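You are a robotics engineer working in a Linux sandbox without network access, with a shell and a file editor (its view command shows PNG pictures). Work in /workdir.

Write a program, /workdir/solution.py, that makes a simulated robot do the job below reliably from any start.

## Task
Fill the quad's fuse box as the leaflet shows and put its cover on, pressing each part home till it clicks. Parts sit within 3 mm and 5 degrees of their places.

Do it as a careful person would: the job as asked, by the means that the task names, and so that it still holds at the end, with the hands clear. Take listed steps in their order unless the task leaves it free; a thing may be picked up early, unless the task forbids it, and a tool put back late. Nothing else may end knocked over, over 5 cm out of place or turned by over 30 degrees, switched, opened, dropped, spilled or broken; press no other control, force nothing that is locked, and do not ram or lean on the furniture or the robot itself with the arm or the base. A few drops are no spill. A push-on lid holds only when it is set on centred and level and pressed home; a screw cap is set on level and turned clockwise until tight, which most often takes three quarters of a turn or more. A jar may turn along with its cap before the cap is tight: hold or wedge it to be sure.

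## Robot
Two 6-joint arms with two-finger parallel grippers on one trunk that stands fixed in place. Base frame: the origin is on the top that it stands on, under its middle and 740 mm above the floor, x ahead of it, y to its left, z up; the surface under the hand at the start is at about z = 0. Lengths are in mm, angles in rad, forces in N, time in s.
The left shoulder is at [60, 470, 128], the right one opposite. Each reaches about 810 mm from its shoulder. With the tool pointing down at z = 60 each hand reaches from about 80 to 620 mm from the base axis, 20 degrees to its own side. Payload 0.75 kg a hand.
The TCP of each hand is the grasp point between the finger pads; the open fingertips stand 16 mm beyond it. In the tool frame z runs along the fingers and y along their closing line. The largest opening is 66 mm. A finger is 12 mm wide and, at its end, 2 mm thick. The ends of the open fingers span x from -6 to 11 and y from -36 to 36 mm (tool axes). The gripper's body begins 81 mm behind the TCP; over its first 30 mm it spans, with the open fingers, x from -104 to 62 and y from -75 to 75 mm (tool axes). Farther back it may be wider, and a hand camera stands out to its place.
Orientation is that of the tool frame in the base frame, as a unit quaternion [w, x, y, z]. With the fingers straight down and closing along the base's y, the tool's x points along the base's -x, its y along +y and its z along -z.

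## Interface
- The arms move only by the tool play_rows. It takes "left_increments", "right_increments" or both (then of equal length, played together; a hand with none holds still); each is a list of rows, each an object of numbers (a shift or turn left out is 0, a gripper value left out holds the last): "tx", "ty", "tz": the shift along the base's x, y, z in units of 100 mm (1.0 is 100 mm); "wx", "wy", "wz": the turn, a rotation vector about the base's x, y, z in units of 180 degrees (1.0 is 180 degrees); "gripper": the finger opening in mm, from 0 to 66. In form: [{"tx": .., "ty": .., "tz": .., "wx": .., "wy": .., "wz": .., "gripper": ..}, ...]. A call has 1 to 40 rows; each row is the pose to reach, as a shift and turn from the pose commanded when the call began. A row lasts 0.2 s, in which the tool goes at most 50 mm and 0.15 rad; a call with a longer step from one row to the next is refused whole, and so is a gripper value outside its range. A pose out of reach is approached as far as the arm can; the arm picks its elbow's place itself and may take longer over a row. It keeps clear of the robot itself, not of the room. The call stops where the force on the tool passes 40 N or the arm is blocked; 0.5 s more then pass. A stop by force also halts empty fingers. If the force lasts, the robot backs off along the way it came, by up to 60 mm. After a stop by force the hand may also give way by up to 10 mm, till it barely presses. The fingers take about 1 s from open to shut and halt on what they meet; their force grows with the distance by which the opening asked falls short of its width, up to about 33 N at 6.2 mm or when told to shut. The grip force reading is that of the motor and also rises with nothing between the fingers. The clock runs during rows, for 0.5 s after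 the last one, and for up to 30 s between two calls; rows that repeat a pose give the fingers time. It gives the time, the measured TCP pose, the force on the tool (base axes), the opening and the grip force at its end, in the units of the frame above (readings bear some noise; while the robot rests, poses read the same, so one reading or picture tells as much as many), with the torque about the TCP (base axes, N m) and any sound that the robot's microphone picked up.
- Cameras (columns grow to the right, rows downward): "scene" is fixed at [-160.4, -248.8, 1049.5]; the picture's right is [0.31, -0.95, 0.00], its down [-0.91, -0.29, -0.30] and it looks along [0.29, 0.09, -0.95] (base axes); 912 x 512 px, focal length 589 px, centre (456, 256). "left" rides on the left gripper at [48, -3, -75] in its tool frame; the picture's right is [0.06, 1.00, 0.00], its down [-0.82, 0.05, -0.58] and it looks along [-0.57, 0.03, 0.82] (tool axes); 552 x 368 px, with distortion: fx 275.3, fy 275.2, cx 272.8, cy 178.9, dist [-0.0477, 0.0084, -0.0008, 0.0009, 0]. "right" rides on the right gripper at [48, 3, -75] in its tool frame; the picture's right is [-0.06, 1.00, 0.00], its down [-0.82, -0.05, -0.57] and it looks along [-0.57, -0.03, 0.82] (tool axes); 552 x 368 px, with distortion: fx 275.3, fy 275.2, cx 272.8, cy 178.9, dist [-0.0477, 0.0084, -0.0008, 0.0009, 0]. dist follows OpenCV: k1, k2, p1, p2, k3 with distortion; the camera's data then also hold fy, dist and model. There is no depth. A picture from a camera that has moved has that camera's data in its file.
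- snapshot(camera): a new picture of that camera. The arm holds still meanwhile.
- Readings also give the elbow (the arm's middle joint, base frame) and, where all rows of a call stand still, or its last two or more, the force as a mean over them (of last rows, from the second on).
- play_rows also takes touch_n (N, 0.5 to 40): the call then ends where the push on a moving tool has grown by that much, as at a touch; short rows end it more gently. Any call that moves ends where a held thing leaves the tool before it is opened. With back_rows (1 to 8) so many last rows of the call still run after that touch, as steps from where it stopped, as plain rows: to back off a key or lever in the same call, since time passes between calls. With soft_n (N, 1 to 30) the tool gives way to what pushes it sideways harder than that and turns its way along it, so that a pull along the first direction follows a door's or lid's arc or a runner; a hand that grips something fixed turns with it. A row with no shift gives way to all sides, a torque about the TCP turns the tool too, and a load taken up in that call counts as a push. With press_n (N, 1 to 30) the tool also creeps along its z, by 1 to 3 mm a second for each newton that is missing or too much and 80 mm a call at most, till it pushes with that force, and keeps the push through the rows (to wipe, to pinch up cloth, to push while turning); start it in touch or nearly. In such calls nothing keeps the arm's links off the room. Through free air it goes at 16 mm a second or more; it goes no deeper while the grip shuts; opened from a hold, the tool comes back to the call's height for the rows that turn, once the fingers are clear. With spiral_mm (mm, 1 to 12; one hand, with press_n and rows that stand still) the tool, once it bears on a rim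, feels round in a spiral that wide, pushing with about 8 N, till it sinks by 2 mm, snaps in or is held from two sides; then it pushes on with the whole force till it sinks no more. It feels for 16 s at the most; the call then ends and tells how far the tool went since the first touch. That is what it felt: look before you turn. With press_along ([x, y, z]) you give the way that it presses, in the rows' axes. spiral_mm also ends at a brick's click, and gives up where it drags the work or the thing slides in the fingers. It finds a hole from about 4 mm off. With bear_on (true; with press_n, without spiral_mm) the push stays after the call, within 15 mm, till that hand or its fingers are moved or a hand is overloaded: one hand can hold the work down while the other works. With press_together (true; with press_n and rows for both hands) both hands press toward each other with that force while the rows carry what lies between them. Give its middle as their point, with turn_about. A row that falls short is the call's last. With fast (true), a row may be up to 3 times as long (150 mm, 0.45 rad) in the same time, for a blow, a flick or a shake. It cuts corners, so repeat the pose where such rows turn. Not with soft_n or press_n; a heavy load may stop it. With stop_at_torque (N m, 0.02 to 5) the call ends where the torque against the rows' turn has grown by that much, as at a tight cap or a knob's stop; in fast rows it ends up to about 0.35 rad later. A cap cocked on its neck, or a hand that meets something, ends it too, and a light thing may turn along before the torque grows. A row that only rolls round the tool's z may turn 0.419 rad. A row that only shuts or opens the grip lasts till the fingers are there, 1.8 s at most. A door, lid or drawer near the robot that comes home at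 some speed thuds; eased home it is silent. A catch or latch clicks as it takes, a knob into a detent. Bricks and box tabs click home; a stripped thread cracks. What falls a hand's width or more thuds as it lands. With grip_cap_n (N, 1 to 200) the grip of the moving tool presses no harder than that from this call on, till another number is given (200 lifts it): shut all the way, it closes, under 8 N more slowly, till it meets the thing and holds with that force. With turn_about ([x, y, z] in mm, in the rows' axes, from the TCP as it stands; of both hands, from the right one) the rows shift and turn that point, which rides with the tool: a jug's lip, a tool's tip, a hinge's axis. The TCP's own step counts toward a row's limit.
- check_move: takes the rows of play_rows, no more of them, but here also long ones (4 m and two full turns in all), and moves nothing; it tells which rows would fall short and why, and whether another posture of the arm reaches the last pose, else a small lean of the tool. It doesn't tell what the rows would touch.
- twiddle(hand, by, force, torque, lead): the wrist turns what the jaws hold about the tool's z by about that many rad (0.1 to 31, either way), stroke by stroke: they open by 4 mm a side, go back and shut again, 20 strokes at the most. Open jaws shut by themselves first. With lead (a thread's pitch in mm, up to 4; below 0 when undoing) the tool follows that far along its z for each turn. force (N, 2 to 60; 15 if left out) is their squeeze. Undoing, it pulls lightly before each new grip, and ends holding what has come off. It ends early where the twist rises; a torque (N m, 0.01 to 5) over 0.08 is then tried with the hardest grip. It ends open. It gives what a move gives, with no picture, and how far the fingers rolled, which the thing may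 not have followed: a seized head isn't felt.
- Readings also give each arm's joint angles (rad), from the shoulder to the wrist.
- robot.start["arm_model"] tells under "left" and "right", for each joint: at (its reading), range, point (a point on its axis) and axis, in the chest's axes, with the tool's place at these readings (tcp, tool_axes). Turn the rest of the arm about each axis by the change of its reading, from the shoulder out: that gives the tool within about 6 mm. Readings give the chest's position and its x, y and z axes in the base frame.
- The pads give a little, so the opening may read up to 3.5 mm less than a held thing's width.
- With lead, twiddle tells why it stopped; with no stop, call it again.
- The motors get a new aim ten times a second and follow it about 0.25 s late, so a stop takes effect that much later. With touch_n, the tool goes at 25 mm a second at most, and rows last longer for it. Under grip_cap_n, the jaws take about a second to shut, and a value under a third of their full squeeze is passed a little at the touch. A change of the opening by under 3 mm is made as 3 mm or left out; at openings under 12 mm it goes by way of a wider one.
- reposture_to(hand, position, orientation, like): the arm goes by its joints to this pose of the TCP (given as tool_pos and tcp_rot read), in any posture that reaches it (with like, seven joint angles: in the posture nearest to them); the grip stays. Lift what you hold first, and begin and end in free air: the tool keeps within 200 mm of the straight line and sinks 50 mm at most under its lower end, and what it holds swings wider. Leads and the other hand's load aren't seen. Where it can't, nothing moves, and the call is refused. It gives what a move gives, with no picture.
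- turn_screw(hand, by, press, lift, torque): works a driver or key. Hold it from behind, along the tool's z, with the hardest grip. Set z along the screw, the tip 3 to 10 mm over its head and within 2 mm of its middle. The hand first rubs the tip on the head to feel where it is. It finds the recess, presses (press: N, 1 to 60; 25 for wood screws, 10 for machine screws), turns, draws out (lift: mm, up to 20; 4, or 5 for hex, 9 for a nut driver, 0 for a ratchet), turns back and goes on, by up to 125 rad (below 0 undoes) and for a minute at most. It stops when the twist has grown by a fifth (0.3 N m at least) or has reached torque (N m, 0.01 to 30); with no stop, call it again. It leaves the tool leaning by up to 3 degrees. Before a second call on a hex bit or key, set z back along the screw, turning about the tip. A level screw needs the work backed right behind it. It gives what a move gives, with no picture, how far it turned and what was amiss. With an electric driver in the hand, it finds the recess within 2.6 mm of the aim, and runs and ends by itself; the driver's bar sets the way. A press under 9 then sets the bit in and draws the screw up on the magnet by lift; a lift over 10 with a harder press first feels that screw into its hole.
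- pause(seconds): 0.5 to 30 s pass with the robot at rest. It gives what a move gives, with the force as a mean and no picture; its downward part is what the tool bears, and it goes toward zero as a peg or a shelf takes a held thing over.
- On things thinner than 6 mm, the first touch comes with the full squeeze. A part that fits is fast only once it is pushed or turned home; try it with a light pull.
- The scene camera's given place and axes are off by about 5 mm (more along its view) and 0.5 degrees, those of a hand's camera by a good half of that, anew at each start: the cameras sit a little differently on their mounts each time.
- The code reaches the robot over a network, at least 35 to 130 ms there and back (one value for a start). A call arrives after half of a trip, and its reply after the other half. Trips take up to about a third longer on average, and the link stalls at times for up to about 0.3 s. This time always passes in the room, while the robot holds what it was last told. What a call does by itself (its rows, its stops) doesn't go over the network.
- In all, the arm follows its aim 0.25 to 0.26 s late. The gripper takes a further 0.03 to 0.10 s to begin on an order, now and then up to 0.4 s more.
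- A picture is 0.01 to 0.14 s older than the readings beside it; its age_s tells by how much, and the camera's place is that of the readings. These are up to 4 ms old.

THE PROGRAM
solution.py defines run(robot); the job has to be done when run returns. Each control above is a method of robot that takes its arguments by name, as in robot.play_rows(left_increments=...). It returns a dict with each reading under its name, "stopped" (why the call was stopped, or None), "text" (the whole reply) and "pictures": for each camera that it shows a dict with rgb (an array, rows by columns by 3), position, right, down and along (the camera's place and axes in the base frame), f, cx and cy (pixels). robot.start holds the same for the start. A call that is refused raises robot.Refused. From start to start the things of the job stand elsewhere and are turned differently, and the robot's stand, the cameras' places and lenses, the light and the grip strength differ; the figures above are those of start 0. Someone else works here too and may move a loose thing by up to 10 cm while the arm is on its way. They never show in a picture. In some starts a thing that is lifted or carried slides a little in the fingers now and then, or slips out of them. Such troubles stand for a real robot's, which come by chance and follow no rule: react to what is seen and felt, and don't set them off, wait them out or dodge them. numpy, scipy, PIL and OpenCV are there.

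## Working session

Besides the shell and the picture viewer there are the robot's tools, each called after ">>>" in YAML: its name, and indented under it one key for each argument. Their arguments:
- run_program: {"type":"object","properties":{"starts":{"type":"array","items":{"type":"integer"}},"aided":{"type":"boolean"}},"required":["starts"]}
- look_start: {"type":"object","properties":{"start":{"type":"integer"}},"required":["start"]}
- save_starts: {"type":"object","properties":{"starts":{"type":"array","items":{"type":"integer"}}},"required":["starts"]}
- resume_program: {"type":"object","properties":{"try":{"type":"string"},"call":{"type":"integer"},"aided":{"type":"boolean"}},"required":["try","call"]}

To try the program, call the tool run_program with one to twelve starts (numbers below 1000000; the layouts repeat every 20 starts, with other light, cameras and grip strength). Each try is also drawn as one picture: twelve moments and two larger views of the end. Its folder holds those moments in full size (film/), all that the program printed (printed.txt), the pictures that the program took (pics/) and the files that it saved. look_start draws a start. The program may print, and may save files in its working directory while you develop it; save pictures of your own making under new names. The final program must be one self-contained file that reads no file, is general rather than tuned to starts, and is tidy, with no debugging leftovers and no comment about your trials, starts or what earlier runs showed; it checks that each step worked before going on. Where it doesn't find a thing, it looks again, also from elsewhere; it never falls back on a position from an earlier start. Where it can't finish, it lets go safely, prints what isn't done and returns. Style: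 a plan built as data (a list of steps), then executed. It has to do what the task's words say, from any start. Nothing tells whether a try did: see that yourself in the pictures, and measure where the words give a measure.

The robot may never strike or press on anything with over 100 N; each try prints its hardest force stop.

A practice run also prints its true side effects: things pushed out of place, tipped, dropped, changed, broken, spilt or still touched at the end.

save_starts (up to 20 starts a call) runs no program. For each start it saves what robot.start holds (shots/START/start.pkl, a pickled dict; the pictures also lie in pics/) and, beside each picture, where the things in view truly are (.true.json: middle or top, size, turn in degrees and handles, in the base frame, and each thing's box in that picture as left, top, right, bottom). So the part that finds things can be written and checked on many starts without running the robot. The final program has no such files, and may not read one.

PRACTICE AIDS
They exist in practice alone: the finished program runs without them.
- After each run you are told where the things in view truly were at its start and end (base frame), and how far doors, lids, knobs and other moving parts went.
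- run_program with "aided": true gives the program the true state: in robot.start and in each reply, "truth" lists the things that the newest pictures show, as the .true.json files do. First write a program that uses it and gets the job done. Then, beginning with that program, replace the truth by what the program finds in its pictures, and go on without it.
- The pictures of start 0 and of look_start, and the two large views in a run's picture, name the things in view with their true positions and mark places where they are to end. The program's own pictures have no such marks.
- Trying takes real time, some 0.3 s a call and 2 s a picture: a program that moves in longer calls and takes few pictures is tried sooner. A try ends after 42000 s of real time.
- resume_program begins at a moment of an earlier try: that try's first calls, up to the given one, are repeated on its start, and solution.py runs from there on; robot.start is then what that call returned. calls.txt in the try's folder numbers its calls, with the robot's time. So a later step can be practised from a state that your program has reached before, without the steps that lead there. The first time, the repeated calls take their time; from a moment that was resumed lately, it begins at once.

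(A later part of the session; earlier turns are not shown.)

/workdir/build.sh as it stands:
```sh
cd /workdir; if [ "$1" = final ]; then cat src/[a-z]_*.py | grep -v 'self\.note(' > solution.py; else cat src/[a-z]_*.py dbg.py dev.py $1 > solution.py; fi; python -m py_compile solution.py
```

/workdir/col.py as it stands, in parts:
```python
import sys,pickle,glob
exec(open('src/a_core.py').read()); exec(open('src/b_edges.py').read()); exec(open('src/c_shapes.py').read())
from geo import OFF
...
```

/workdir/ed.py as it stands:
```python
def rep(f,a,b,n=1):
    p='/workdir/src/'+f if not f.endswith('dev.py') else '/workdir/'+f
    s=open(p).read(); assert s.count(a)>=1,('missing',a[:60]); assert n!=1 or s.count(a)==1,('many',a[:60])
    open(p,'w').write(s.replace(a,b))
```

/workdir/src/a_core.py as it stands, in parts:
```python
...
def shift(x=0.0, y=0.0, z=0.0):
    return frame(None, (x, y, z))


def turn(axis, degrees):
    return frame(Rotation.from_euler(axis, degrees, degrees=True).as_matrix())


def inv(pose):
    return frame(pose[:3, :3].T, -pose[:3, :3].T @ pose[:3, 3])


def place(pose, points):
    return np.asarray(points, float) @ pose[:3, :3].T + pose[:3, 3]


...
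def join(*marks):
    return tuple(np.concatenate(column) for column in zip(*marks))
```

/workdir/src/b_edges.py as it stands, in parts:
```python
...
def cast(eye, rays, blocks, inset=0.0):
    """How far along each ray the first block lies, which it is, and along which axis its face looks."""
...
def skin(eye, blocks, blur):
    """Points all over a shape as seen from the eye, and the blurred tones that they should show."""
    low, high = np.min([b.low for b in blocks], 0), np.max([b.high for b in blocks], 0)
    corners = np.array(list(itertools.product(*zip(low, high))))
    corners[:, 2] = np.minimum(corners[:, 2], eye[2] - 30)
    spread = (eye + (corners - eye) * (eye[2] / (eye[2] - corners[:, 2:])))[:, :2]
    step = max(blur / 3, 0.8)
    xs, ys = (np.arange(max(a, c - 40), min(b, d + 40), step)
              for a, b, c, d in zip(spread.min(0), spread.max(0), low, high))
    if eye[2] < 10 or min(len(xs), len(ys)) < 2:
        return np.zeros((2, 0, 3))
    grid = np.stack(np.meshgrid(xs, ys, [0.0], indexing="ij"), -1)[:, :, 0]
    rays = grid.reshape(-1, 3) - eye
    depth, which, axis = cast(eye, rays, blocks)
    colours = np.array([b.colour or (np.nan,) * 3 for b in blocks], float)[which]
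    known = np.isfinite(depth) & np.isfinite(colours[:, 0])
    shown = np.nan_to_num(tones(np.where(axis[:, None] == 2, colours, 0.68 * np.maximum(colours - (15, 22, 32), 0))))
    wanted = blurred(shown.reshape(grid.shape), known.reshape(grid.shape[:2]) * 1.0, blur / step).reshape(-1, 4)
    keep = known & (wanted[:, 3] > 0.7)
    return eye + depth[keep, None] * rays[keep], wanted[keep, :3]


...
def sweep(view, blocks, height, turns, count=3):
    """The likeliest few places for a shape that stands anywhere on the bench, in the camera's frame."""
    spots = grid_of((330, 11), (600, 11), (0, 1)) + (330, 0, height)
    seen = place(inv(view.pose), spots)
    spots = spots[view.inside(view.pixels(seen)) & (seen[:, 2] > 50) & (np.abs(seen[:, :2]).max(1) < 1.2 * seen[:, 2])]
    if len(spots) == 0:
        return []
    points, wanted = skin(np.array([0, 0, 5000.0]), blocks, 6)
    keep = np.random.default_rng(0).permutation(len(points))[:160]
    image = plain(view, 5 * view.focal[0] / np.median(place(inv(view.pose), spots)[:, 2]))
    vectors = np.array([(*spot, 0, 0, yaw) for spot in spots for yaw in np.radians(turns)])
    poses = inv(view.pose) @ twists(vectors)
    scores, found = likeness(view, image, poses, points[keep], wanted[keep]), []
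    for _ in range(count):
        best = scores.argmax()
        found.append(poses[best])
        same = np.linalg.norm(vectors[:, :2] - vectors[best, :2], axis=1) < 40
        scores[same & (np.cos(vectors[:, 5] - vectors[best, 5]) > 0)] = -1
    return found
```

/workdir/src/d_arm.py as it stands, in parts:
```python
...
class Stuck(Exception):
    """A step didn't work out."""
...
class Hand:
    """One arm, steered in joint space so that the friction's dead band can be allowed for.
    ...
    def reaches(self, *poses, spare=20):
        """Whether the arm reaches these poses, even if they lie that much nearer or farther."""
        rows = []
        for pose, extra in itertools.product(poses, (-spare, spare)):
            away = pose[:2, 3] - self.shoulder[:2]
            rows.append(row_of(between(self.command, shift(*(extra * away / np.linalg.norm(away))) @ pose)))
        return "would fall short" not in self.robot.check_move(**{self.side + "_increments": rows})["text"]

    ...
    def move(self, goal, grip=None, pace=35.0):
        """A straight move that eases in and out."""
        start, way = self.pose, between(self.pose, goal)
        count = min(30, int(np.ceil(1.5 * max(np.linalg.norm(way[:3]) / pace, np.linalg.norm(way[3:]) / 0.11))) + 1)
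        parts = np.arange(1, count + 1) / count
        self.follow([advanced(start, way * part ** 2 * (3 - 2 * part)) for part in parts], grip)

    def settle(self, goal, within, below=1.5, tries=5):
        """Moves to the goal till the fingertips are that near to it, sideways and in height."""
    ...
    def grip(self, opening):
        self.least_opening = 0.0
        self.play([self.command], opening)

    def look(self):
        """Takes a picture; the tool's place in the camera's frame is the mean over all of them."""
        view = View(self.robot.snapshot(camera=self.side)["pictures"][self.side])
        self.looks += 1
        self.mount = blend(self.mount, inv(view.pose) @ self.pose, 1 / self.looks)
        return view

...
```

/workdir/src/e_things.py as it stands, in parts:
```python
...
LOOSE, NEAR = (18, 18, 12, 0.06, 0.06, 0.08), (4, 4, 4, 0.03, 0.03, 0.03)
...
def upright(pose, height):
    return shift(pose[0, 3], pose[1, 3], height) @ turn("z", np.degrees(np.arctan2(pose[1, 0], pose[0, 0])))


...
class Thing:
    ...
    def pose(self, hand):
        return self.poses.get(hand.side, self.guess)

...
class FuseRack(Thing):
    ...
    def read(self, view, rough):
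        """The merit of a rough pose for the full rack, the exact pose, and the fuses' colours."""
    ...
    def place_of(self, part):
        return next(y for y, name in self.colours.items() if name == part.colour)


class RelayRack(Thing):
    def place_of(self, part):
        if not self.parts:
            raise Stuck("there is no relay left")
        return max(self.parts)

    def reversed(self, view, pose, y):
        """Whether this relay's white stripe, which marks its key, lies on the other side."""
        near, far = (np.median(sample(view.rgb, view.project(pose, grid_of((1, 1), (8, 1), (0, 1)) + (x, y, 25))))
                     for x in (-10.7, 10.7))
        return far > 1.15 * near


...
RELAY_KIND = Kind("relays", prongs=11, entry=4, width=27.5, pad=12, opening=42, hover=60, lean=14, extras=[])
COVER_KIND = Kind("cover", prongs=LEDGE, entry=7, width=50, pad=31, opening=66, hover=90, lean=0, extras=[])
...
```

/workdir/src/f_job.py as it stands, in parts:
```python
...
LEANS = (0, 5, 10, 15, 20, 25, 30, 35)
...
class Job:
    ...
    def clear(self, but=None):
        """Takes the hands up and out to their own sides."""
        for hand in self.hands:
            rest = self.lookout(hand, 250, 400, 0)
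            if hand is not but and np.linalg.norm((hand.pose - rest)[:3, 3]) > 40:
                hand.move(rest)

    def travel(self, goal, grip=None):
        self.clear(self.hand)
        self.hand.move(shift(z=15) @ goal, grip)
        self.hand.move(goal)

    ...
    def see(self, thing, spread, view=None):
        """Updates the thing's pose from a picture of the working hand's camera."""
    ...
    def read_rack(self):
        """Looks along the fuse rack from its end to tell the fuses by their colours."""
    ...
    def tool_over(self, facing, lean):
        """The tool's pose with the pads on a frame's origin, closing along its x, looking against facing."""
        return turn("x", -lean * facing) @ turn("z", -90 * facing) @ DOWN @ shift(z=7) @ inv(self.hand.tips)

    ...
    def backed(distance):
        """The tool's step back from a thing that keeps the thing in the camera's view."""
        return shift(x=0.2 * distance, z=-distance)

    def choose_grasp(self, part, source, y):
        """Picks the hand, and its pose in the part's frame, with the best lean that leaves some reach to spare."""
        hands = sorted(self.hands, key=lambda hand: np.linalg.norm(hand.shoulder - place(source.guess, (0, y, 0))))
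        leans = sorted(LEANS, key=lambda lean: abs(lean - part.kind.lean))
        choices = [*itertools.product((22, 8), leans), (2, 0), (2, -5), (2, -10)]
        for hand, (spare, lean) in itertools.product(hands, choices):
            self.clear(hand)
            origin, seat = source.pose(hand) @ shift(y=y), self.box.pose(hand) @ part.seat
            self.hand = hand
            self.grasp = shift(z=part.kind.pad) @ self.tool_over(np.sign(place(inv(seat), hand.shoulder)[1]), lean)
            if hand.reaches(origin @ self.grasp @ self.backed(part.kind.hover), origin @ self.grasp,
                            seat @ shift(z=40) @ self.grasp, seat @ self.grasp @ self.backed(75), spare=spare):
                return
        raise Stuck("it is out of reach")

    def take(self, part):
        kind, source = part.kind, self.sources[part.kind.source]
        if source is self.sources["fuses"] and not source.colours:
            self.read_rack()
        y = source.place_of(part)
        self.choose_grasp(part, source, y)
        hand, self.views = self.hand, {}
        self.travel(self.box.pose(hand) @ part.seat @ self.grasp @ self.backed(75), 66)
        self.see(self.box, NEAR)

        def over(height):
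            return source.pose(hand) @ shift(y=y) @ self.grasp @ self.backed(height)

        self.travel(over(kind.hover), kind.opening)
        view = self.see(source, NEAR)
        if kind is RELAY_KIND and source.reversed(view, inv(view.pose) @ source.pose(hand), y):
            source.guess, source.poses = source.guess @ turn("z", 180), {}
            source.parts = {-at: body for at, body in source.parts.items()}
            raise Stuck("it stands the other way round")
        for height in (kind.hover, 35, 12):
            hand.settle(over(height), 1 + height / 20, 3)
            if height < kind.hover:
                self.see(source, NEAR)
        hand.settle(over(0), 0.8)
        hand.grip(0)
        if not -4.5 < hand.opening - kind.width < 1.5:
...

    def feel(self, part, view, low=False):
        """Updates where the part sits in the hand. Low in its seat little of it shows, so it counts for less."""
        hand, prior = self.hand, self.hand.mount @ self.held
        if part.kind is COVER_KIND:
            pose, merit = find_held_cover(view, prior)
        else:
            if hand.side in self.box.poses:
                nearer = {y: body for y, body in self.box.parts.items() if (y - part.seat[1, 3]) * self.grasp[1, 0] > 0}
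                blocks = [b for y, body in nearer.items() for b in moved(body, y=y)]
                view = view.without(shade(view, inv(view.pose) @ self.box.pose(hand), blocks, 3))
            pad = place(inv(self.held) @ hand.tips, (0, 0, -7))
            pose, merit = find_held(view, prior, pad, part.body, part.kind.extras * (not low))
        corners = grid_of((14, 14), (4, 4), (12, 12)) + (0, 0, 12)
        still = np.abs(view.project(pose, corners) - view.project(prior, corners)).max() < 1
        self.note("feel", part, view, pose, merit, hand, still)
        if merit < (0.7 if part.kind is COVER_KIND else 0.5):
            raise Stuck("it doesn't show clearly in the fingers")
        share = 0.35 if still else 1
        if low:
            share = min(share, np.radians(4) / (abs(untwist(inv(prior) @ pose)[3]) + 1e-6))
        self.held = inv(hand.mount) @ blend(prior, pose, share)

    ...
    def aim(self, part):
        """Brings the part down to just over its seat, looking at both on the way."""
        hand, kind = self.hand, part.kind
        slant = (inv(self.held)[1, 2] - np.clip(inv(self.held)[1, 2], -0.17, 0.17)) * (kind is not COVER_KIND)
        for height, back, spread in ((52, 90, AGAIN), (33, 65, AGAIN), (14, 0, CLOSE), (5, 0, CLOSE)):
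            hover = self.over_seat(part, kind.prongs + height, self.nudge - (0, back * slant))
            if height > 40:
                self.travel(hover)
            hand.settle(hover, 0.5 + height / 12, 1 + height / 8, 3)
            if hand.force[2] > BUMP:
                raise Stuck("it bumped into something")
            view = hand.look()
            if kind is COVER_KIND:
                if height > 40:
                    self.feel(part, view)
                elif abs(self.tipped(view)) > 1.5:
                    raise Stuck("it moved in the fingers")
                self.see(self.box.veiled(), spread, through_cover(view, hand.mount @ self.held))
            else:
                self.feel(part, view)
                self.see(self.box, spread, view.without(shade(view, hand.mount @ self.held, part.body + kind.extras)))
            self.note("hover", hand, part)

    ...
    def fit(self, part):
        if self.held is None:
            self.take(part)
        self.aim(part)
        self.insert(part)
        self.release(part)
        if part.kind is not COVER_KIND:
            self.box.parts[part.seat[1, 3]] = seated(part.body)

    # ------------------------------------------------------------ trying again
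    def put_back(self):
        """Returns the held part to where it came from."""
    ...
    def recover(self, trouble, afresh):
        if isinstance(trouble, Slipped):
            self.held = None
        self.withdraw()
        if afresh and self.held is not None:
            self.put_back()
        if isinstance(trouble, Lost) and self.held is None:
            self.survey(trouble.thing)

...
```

```bash
cd /workdir && python - <<'E'
from ed import rep
s=open('src/f_job.py').read()
a=s.index('    def choose_grasp('); b=s.index('    def feel(')
new='''    def choose_grasp(self, part, source, y):
        """Picks the hand, and its pose in the part's frame, with the best lean that leaves some reach to spare.

        Returns how far from its middle the part has to be held, which only the cover allows.
        """
        hands = sorted(self.hands, key=lambda hand: np.linalg.norm(hand.shoulder - place(source.guess, (0, y, 0))))
        leans = sorted(LEANS, key=lambda lean: abs(lean - part.kind.lean))
        choices = [(spare, lean, 0) for spare in (22, 8) for lean in leans] + [(8, -5, 0), (8, -10, 0)]
        if part.kind is COVER_KIND:
            choices += [(14, -10, 30), (14, -10, 45), (8, -10, 60), (4, -20, 65)]
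        else:
            choices += [(8, -15, 0), (6, -20, 0), (2, -25, 0)]
        for hand, (spare, lean, along) in itertools.product(hands, choices):
            self.clear(hand)
            origin, seat = source.pose(hand) @ shift(y=y), self.box.pose(hand) @ part.seat
            facing = np.sign(place(inv(seat), hand.shoulder)[1])
            self.hand = hand
            self.grasp = shift(y=-facing * along, z=part.kind.pad) @ self.tool_over(facing, lean)
            if hand.reaches(origin @ self.grasp @ self.backed(part.kind.hover), origin @ self.grasp,
                            seat @ shift(z=40) @ self.grasp, seat @ self.grasp @ self.backed(75), spare=spare):
                return -facing * along
        raise Stuck("it is out of reach")

    def take(self, part):
        kind, source = part.kind, self.sources[part.kind.source]
        if source is self.sources["fuses"] and not source.colours:
            self.read_rack()
        y = source.place_of(part)
        along = self.choose_grasp(part, source, y)
        hand, self.views = self.hand, {}
        if not along:
            self.travel(self.box.pose(hand) @ part.seat @ self.grasp @ self.backed(75), 66)
            self.see(self.box, NEAR)

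        def over(height):
            return source.pose(hand) @ shift(y=y) @ self.grasp @ self.backed(height)

        self.travel(over(kind.hover), kind.opening)
        view = self.see(source, NEAR)
        if kind is RELAY_KIND and source.reversed(view, inv(view.pose) @ source.pose(hand), y):
            source.guess, source.poses = source.guess @ turn("z", 180), {}
            source.parts = {-at: body for at, body in source.parts.items()}
            raise Stuck("it stands the other way round")
        for height in (kind.hover, 35, 12):
            hand.settle(over(height), 1 + height / 20, 3)
            if height < kind.hover:
                self.see(source, NEAR)
        hand.settle(over(0), 0.8)
        hand.grip(0)
        if not -4.5 < hand.opening - kind.width < 1.5:
            hand.grip(kind.opening)
            raise Stuck("the fingers didn't close on it")
        hand.least_opening, self.held, self.nudge = kind.width - 6, inv(self.grasp), np.zeros(2)
        self.back = part._replace(seat=shift(y=y + 1.2 * along))
        source.parts.pop(y, None)
        start, up = hand.pose, source.pose(hand)[:3, 2]
        for height in (8, 18, 62):
            hand.move(shift(*(height * up)) @ start, pace=15)
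        self.feel(part, hand.look())
        self.note("lifted", hand, part)
        if along:
            self.put_back()
            raise Stuck("it had to be moved into reach first")

'''
open('src/f_job.py','w').write(s[:a]+new+s[b:])
rep('f_job.py','''        if part.kind is not COVER_KIND:
            source.parts[part.seat[1, 3]] = part.body
''','''        if part.kind is COVER_KIND:
            source.guess, source.poses = upright(self.seat(part), 0), {self.hand.side: self.seat(part)}
        else:
            source.parts[part.seat[1, 3]] = part.body
''')
rep('f_job.py','''        if afresh and self.held is not None:
''','''        if self.held is not None and (afresh or abs(place(self.grasp @ self.hand.tips, (0, 0, 0))[1]) > 15):
''')
rep('f_job.py','hand.settle(hover, 0.5 + height / 12, 1 + height / 8, 3)','hand.settle(hover, 0.5 + height / 12, 2.2 + height / 10, 4)')
rep('b_edges.py','''    depth, which, axis = cast(eye, rays, blocks)
''','''    depth, which, axis = join(*[cast(eye, some, blocks) for some in np.array_split(rays, 1 + len(rays) // 1000)])
''')
rep('b_edges.py','''    vectors = np.array([(*spot, 0, 0, yaw) for spot in spots for yaw in np.radians(turns)])
''','''    vectors = np.zeros((len(spots) * len(turns), 6))
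    vectors[:, :3], vectors[:, 5] = np.repeat(spots, len(turns), 0), np.tile(np.radians(turns), len(spots))
''')
E
cat > t_near.py <<'E'

_plan=plan
def plan(): return [s for s in _plan() if 'fuse' not in s[0]]
_reaches=Hand.reaches
def _r2(self,*poses,spare=20):
    if len(poses)==4 and abs(poses[1][1,3]+345)<30 and poses[1][0,3]<135:
        lean=np.degrees(np.arcsin(poses[1][1,2]))
        if lean>FORCE+3.5: return False
    return _reaches(self,*poses,spare=spare)
Hand.reaches=_r2
_run3=run
def run(robot):
    global FORCE
    FORCE=(-15,-20)[int(os.getcwd()[-1])%2]
    _run3(robot)
E
sh build.sh t_near.py
```

```text
(no output)
```

>>> run_program:
  starts: [1018,1013,1001,1038,1010,1019]
  aided: true

```text
start 1018: the program ran to its end; ended at 326 s after 246 calls; force stops 0; side effects: none; picture: runs/027_start1018/film.png
truly, at the start (base frame, mm): yellow maxi fuse middle [128.0, 100.0, 23.0], turned -90.0 degrees; green maxi fuse middle [128.0, 220.0, 23.0], turned -90.0 degrees; orange maxi fuse middle [128.0, 60.0, 23.0], turned -90.0 degrees; red maxi fuse middle [128.0, 140.0, 23.0], turned -90.0 degrees; blue maxi fuse middle [128.0, 260.0, 23.0], turned -90.0 degrees; cube relay middle [103.0, -281.0, 26.0], turned -90.0 degrees; cube relay middle [103.0, -339.0, 26.0], turned -90.0 degrees; clear fuse cover middle [194.0, -379.0, 23.0], turned -77.0 degrees; fuse box leaflet middle [396.0, -316.0, 133.0], turned -90.0 degrees; white maxi fuse middle [128.0, 180.0, 23.0], turned -90.0 degrees; flashlight middle [438.0, 485.0, 22.0], turned -35.0 degrees
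truly, at the end (base frame, mm): yellow maxi fuse middle [128.0, 100.0, 23.0], turned -90.0 degrees; green maxi fuse middle [128.0, 220.0, 23.0], turned -90.0 degrees; orange maxi fuse middle [128.0, 60.0, 23.0], turned -90.0 degrees; red maxi fuse middle [128.0, 140.0, 23.0], turned -90.0 degrees; blue maxi fuse middle [128.0, 260.0, 23.0], turned -90.0 degrees; cube relay middle [128.0, -129.0, 41.0], turned -90.0 degrees; cube relay middle [128.0, -163.0, 40.0], turned -90.0 degrees; clear fuse cover middle [128.0, -100.0, 40.0], turned -90.0 degrees; fuse box leaflet middle [396.0, -316.0, 133.0], turned -90.0 degrees; flashlight middle [438.0, 485.0, 22.0], turned -35.0 degrees; white maxi fuse middle [128.0, 180.0, 23.0], turned -90.0 degrees
184 FAULT it had to be moved into reach first
The fuse box is filled and covered.
MB 230 cpu 65

start 1013: the program ran to its end; ended at 289 s after 188 calls; force stops 0; side effects: none; picture: runs/027_start1013/film.png
truly, at the start (base frame, mm): yellow maxi fuse middle [128.0, 100.0, 23.0], turned -90.0 degrees; green maxi fuse middle [128.0, 220.0, 23.0], turned -90.0 degrees; orange maxi fuse middle [128.0, 60.0, 23.0], turned -90.0 degrees; red maxi fuse middle [128.0, 140.0, 23.0], turned -90.0 degrees; blue maxi fuse middle [128.0, 260.0, 23.0], turned -90.0 degrees; cube relay middle [103.0, -281.0, 26.0], turned -90.0 degrees; cube relay middle [103.0, -339.0, 26.0], turned -90.0 degrees; clear fuse cover middle [200.0, -328.0, 23.0], turned -98.0 degrees; fuse box leaflet middle [378.0, -307.0, 133.0], turned -81.0 degrees; white maxi fuse middle [128.0, 180.0, 23.0], turned -90.0 degrees; flashlight middle [438.0, 485.0, 22.0], turned -35.0 degrees
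truly, at the end (base frame, mm): yellow maxi fuse middle [128.0, 100.0, 23.0], turned -90.0 degrees; green maxi fuse middle [128.0, 220.0, 23.0], turned -90.0 degrees; orange maxi fuse middle [128.0, 60.0, 23.0], turned -90.0 degrees; red maxi fuse middle [128.0, 140.0, 23.0], turned -90.0 degrees; blue maxi fuse middle [128.0, 260.0, 23.0], turned -90.0 degrees; cube relay middle [128.0, -129.0, 40.0], turned -90.0 degrees; cube relay middle [128.0, -163.0, 40.0], turned -90.0 degrees; clear fuse cover middle [128.0, -100.0, 40.0], turned -90.0 degrees; fuse box leaflet middle [378.0, -307.0, 133.0], turned -81.0 degrees; flashlight middle [438.0, 485.0, 22.0], turned -35.0 degrees; white maxi fuse middle [128.0, 180.0, 23.0], turned -90.0 degrees
152 FAULT it moved in the fingers
The fuse box is filled and covered.
MB 230 cpu 68

start 1001: the program ran to its end; ended at 252 s after 180 calls; force stops 0; side effects: none; picture: runs/027_start1001/film.png
truly, at the start (base frame, mm): yellow maxi fuse middle [128.0, 100.0, 23.0], turned -90.0 degrees; green maxi fuse middle [128.0, 220.0, 23.0], turned -90.0 degrees; orange maxi fuse middle [128.0, 60.0, 23.0], turned -90.0 degrees; red maxi fuse middle [128.0, 140.0, 23.0], turned -90.0 degrees; blue maxi fuse middle [128.0, 260.0, 23.0], turned -90.0 degrees; cube relay middle [103.0, -281.0, 26.0], turned -90.0 degrees; cube relay middle [103.0, -339.0, 26.0], turned -90.0 degrees; clear fuse cover middle [215.0, -375.0, 23.0], turned -84.0 degrees; fuse box leaflet middle [384.0, -355.0, 133.0], turned -84.0 degrees; white maxi fuse middle [128.0, 180.0, 23.0], turned -90.0 degrees; flashlight middle [438.0, 485.0, 22.0], turned -35.0 degrees
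truly, at the end (base frame, mm): yellow maxi fuse middle [128.0, 100.0, 23.0], turned -90.0 degrees; green maxi fuse middle [128.0, 220.0, 23.0], turned -90.0 degrees; orange maxi fuse middle [128.0, 60.0, 23.0], turned -90.0 degrees; red maxi fuse middle [128.0, 140.0, 23.0], turned -90.0 degrees; blue maxi fuse middle [128.0, 260.0, 23.0], turned -90.0 degrees; cube relay middle [128.0, -129.0, 41.0], turned -90.0 degrees; cube relay middle [128.0, -163.0, 40.0], turned -90.0 degrees; clear fuse cover middle [128.0, -100.0, 40.0], turned -90.0 degrees; fuse box leaflet middle [384.0, -355.0, 133.0], turned -84.0 degrees; flashlight middle [438.0, 485.0, 22.0], turned -35.0 degrees; white maxi fuse middle [128.0, 180.0, 23.0], turned -90.0 degrees
The fuse box is filled and covered.
MB 230 cpu 64

start 1038: the program ran to its end; ended at 375 s after 283 calls; force stops 0; side effects: none; picture: runs/027_start1038/film.png
truly, at the start (base frame, mm): yellow maxi fuse middle [128.0, 100.0, 23.0], turned -90.0 degrees; green maxi fuse middle [128.0, 220.0, 23.0], turned -90.0 degrees; orange maxi fuse middle [128.0, 60.0, 23.0], turned -90.0 degrees; red maxi fuse middle [128.0, 140.0, 23.0], turned -90.0 degrees; blue maxi fuse middle [128.0, 260.0, 23.0], turned -90.0 degrees; cube relay middle [103.0, -281.0, 26.0], turned -90.0 degrees; cube relay middle [103.0, -339.0, 26.0], turned -90.0 degrees; clear fuse cover middle [194.0, -379.0, 23.0], turned -77.0 degrees; white maxi fuse middle [128.0, 180.0, 23.0], turned -90.0 degrees; fuse box leaflet middle [396.0, -316.0, 133.0], turned -90.0 degrees; flashlight middle [438.0, 485.0, 22.0], turned -35.0 degrees
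truly, at the end (base frame, mm): yellow maxi fuse middle [128.0, 100.0, 23.0], turned -90.0 degrees; green maxi fuse middle [128.0, 220.0, 23.0], turned -90.0 degrees; orange maxi fuse middle [128.0, 60.0, 23.0], turned -90.0 degrees; red maxi fuse middle [128.0, 140.0, 23.0], turned -90.0 degrees; blue maxi fuse middle [128.0, 260.0, 23.0], turned -90.0 degrees; cube relay middle [128.0, -129.0, 40.0], turned -90.0 degrees; cube relay middle [128.0, -163.0, 41.0], turned -90.0 degrees; clear fuse cover middle [128.0, -100.0, 40.0], turned -90.0 degrees; fuse box leaflet middle [396.0, -316.0, 133.0], turned -90.0 degrees; flashlight middle [438.0, 485.0, 22.0], turned -35.0 degrees; white maxi fuse middle [128.0, 180.0, 23.0], turned -90.0 degrees
107 FAULT it doesn't click
217 FAULT it had to be moved into reach first
The fuse box is filled and covered.
MB 230 cpu 86

start 1010: the program ran to its end; ended at 342 s after 233 calls; force stops 0; side effects: none; picture: runs/027_start1010/film.png
truly, at the start (base frame, mm): yellow maxi fuse middle [128.0, 100.0, 23.0], turned -90.0 degrees; green maxi fuse middle [128.0, 220.0, 23.0], turned -90.0 degrees; orange maxi fuse middle [128.0, 60.0, 23.0], turned -90.0 degrees; red maxi fuse middle [128.0, 140.0, 23.0], turned -90.0 degrees; blue maxi fuse middle [128.0, 260.0, 23.0], turned -90.0 degrees; cube relay middle [103.0, -281.0, 26.0], turned -90.0 degrees; cube relay middle [103.0, -339.0, 26.0], turned -90.0 degrees; clear fuse cover middle [187.0, -325.0, 23.0], turned -76.0 degrees; fuse box leaflet middle [375.0, -326.0, 133.0], turned -86.0 degrees; white maxi fuse middle [128.0, 180.0, 23.0], turned -90.0 degrees; flashlight middle [438.0, 485.0, 22.0], turned -35.0 degrees
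truly, at the end (base frame, mm): yellow maxi fuse middle [128.0, 100.0, 23.0], turned -90.0 degrees; green maxi fuse middle [128.0, 220.0, 23.0], turned -90.0 degrees; orange maxi fuse middle [128.0, 60.0, 23.0], turned -90.0 degrees; red maxi fuse middle [128.0, 140.0, 23.0], turned -90.0 degrees; blue maxi fuse middle [128.0, 260.0, 23.0], turned -90.0 degrees; cube relay middle [127.0, -129.0, 41.0], turned -91.0 degrees; cube relay middle [128.0, -163.0, 41.0], turned -90.0 degrees; clear fuse cover middle [128.0, -100.0, 40.0], turned -90.0 degrees; fuse box leaflet middle [375.0, -326.0, 133.0], turned -86.0 degrees; flashlight middle [438.0, 485.0, 22.0], turned -35.0 degrees; white maxi fuse middle [128.0, 180.0, 23.0], turned -90.0 degrees
10 FAULT the fuse box isn't where it was seen
79 HEARD pop
79 FAULT it sat crooked
The fuse box is filled and covered.
MB 230 cpu 83

start 1019: the program ran to its end; ended at 272 s after 191 calls; force stops 1, the hardest at 47 N; side effects: none; picture: runs/027_start1019/film.png
truly, at the start (base frame, mm): yellow maxi fuse middle [128.0, 100.0, 23.0], turned -90.0 degrees; green maxi fuse middle [128.0, 220.0, 23.0], turned -90.0 degrees; orange maxi fuse middle [128.0, 60.0, 23.0], turned -90.0 degrees; red maxi fuse middle [128.0, 140.0, 23.0], turned -90.0 degrees; blue maxi fuse middle [128.0, 260.0, 23.0], turned -90.0 degrees; cube relay middle [103.0, -281.0, 26.0], turned -90.0 degrees; cube relay middle [103.0, -339.0, 26.0], turned -90.0 degrees; clear fuse cover middle [194.0, -374.0, 23.0], turned -85.0 degrees; fuse box leaflet middle [381.0, -296.0, 133.0], turned -99.0 degrees; white maxi fuse middle [128.0, 180.0, 23.0], turned -90.0 degrees; flashlight middle [438.0, 485.0, 22.0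], turned -35.0 degrees
truly, at the end (base frame, mm): yellow maxi fuse middle [128.0, 100.0, 23.0], turned -90.0 degrees; green maxi fuse middle [128.0, 220.0, 23.0], turned -90.0 degrees; orange maxi fuse middle [128.0, 60.0, 23.0], turned -90.0 degrees; red maxi fuse middle [128.0, 140.0, 23.0], turned -90.0 degrees; blue maxi fuse middle [128.0, 260.0, 23.0], turned -90.0 degrees; cube relay middle [128.0, -129.0, 41.0], turned -91.0 degrees; cube relay middle [128.0, -163.0, 40.0], turned -90.0 degrees; clear fuse cover middle [128.0, -100.0, 40.0], turned -90.0 degrees; fuse box leaflet middle [382.0, -296.0, 133.0], turned -99.0 degrees; flashlight middle [438.0, 485.0, 22.0], turned -35.0 degrees; white maxi fuse middle [128.0, 180.0, 23.0], turned -90.0 degrees
130 FAULT stopped in row 3 (right hand): the force on the tool passed its limit at 47 N (the readings are from
The fuse box is filled and covered.
MB 230 cpu 69
```

```bash
cd /workdir; ls; wc -l src/*; cat build.sh; ls runs | tail -20
```

```text
__pycache__
armfit.py
armfit2.py
ba0.py
ba1.py
ba2.py
ba3.py
base.py
build.sh
calls.py
col.py
data.py
dbg.py
dev.py
e_work_old.py
ed.py
fin.py
geo.py
kin.py
mont.py
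p1.py
p10.py
p2.py
p3.py
p4.py
p5.py
p6.py
p7.py
p8.py
p9.py
pics
replay.py
runs
shots
slides.py
solution.py
src
src_bak015
src_bak017
src_bak021
start0
t1.py
t10.py
t11.py
t12.py
t13.py
t2.py
t3.py
t4.py
t5.py
t6.py
t7.py
t8.py
t9.py
t_box.py
t_box2.py
t_box3.py
t_chk.py
t_cov.py
t_feel.py
t_feel2.py
t_feel3.py
t_feel4.py
t_grip.py
t_near.py
t_put.py
t_reach.py
t_redo.py
v
  146 src/a_core.py
  286 src/b_edges.py
  253 src/c_shapes.py
  184 src/d_arm.py
  148 src/e_things.py
  469 src/f_job.py
 1486 total
cd /workdir; if [ "$1" = final ]; then cat src/[a-z]_*.py | grep -v 'self\.note(' > solution.py; else cat src/[a-z]_*.py dbg.py dev.py $1 > solution.py; fi; python -m py_compile solution.py
023_start1011
023_start1012
024_start1000
025_start1001
025_start1004
025_start1005
025_start1011
025_start1013
025_start1014
025_start1015
025_start1016
025_start1017
025_start1018
026_start1018
027_start1001
027_start1010
027_start1013
027_start1018
027_start1019
027_start1038
```

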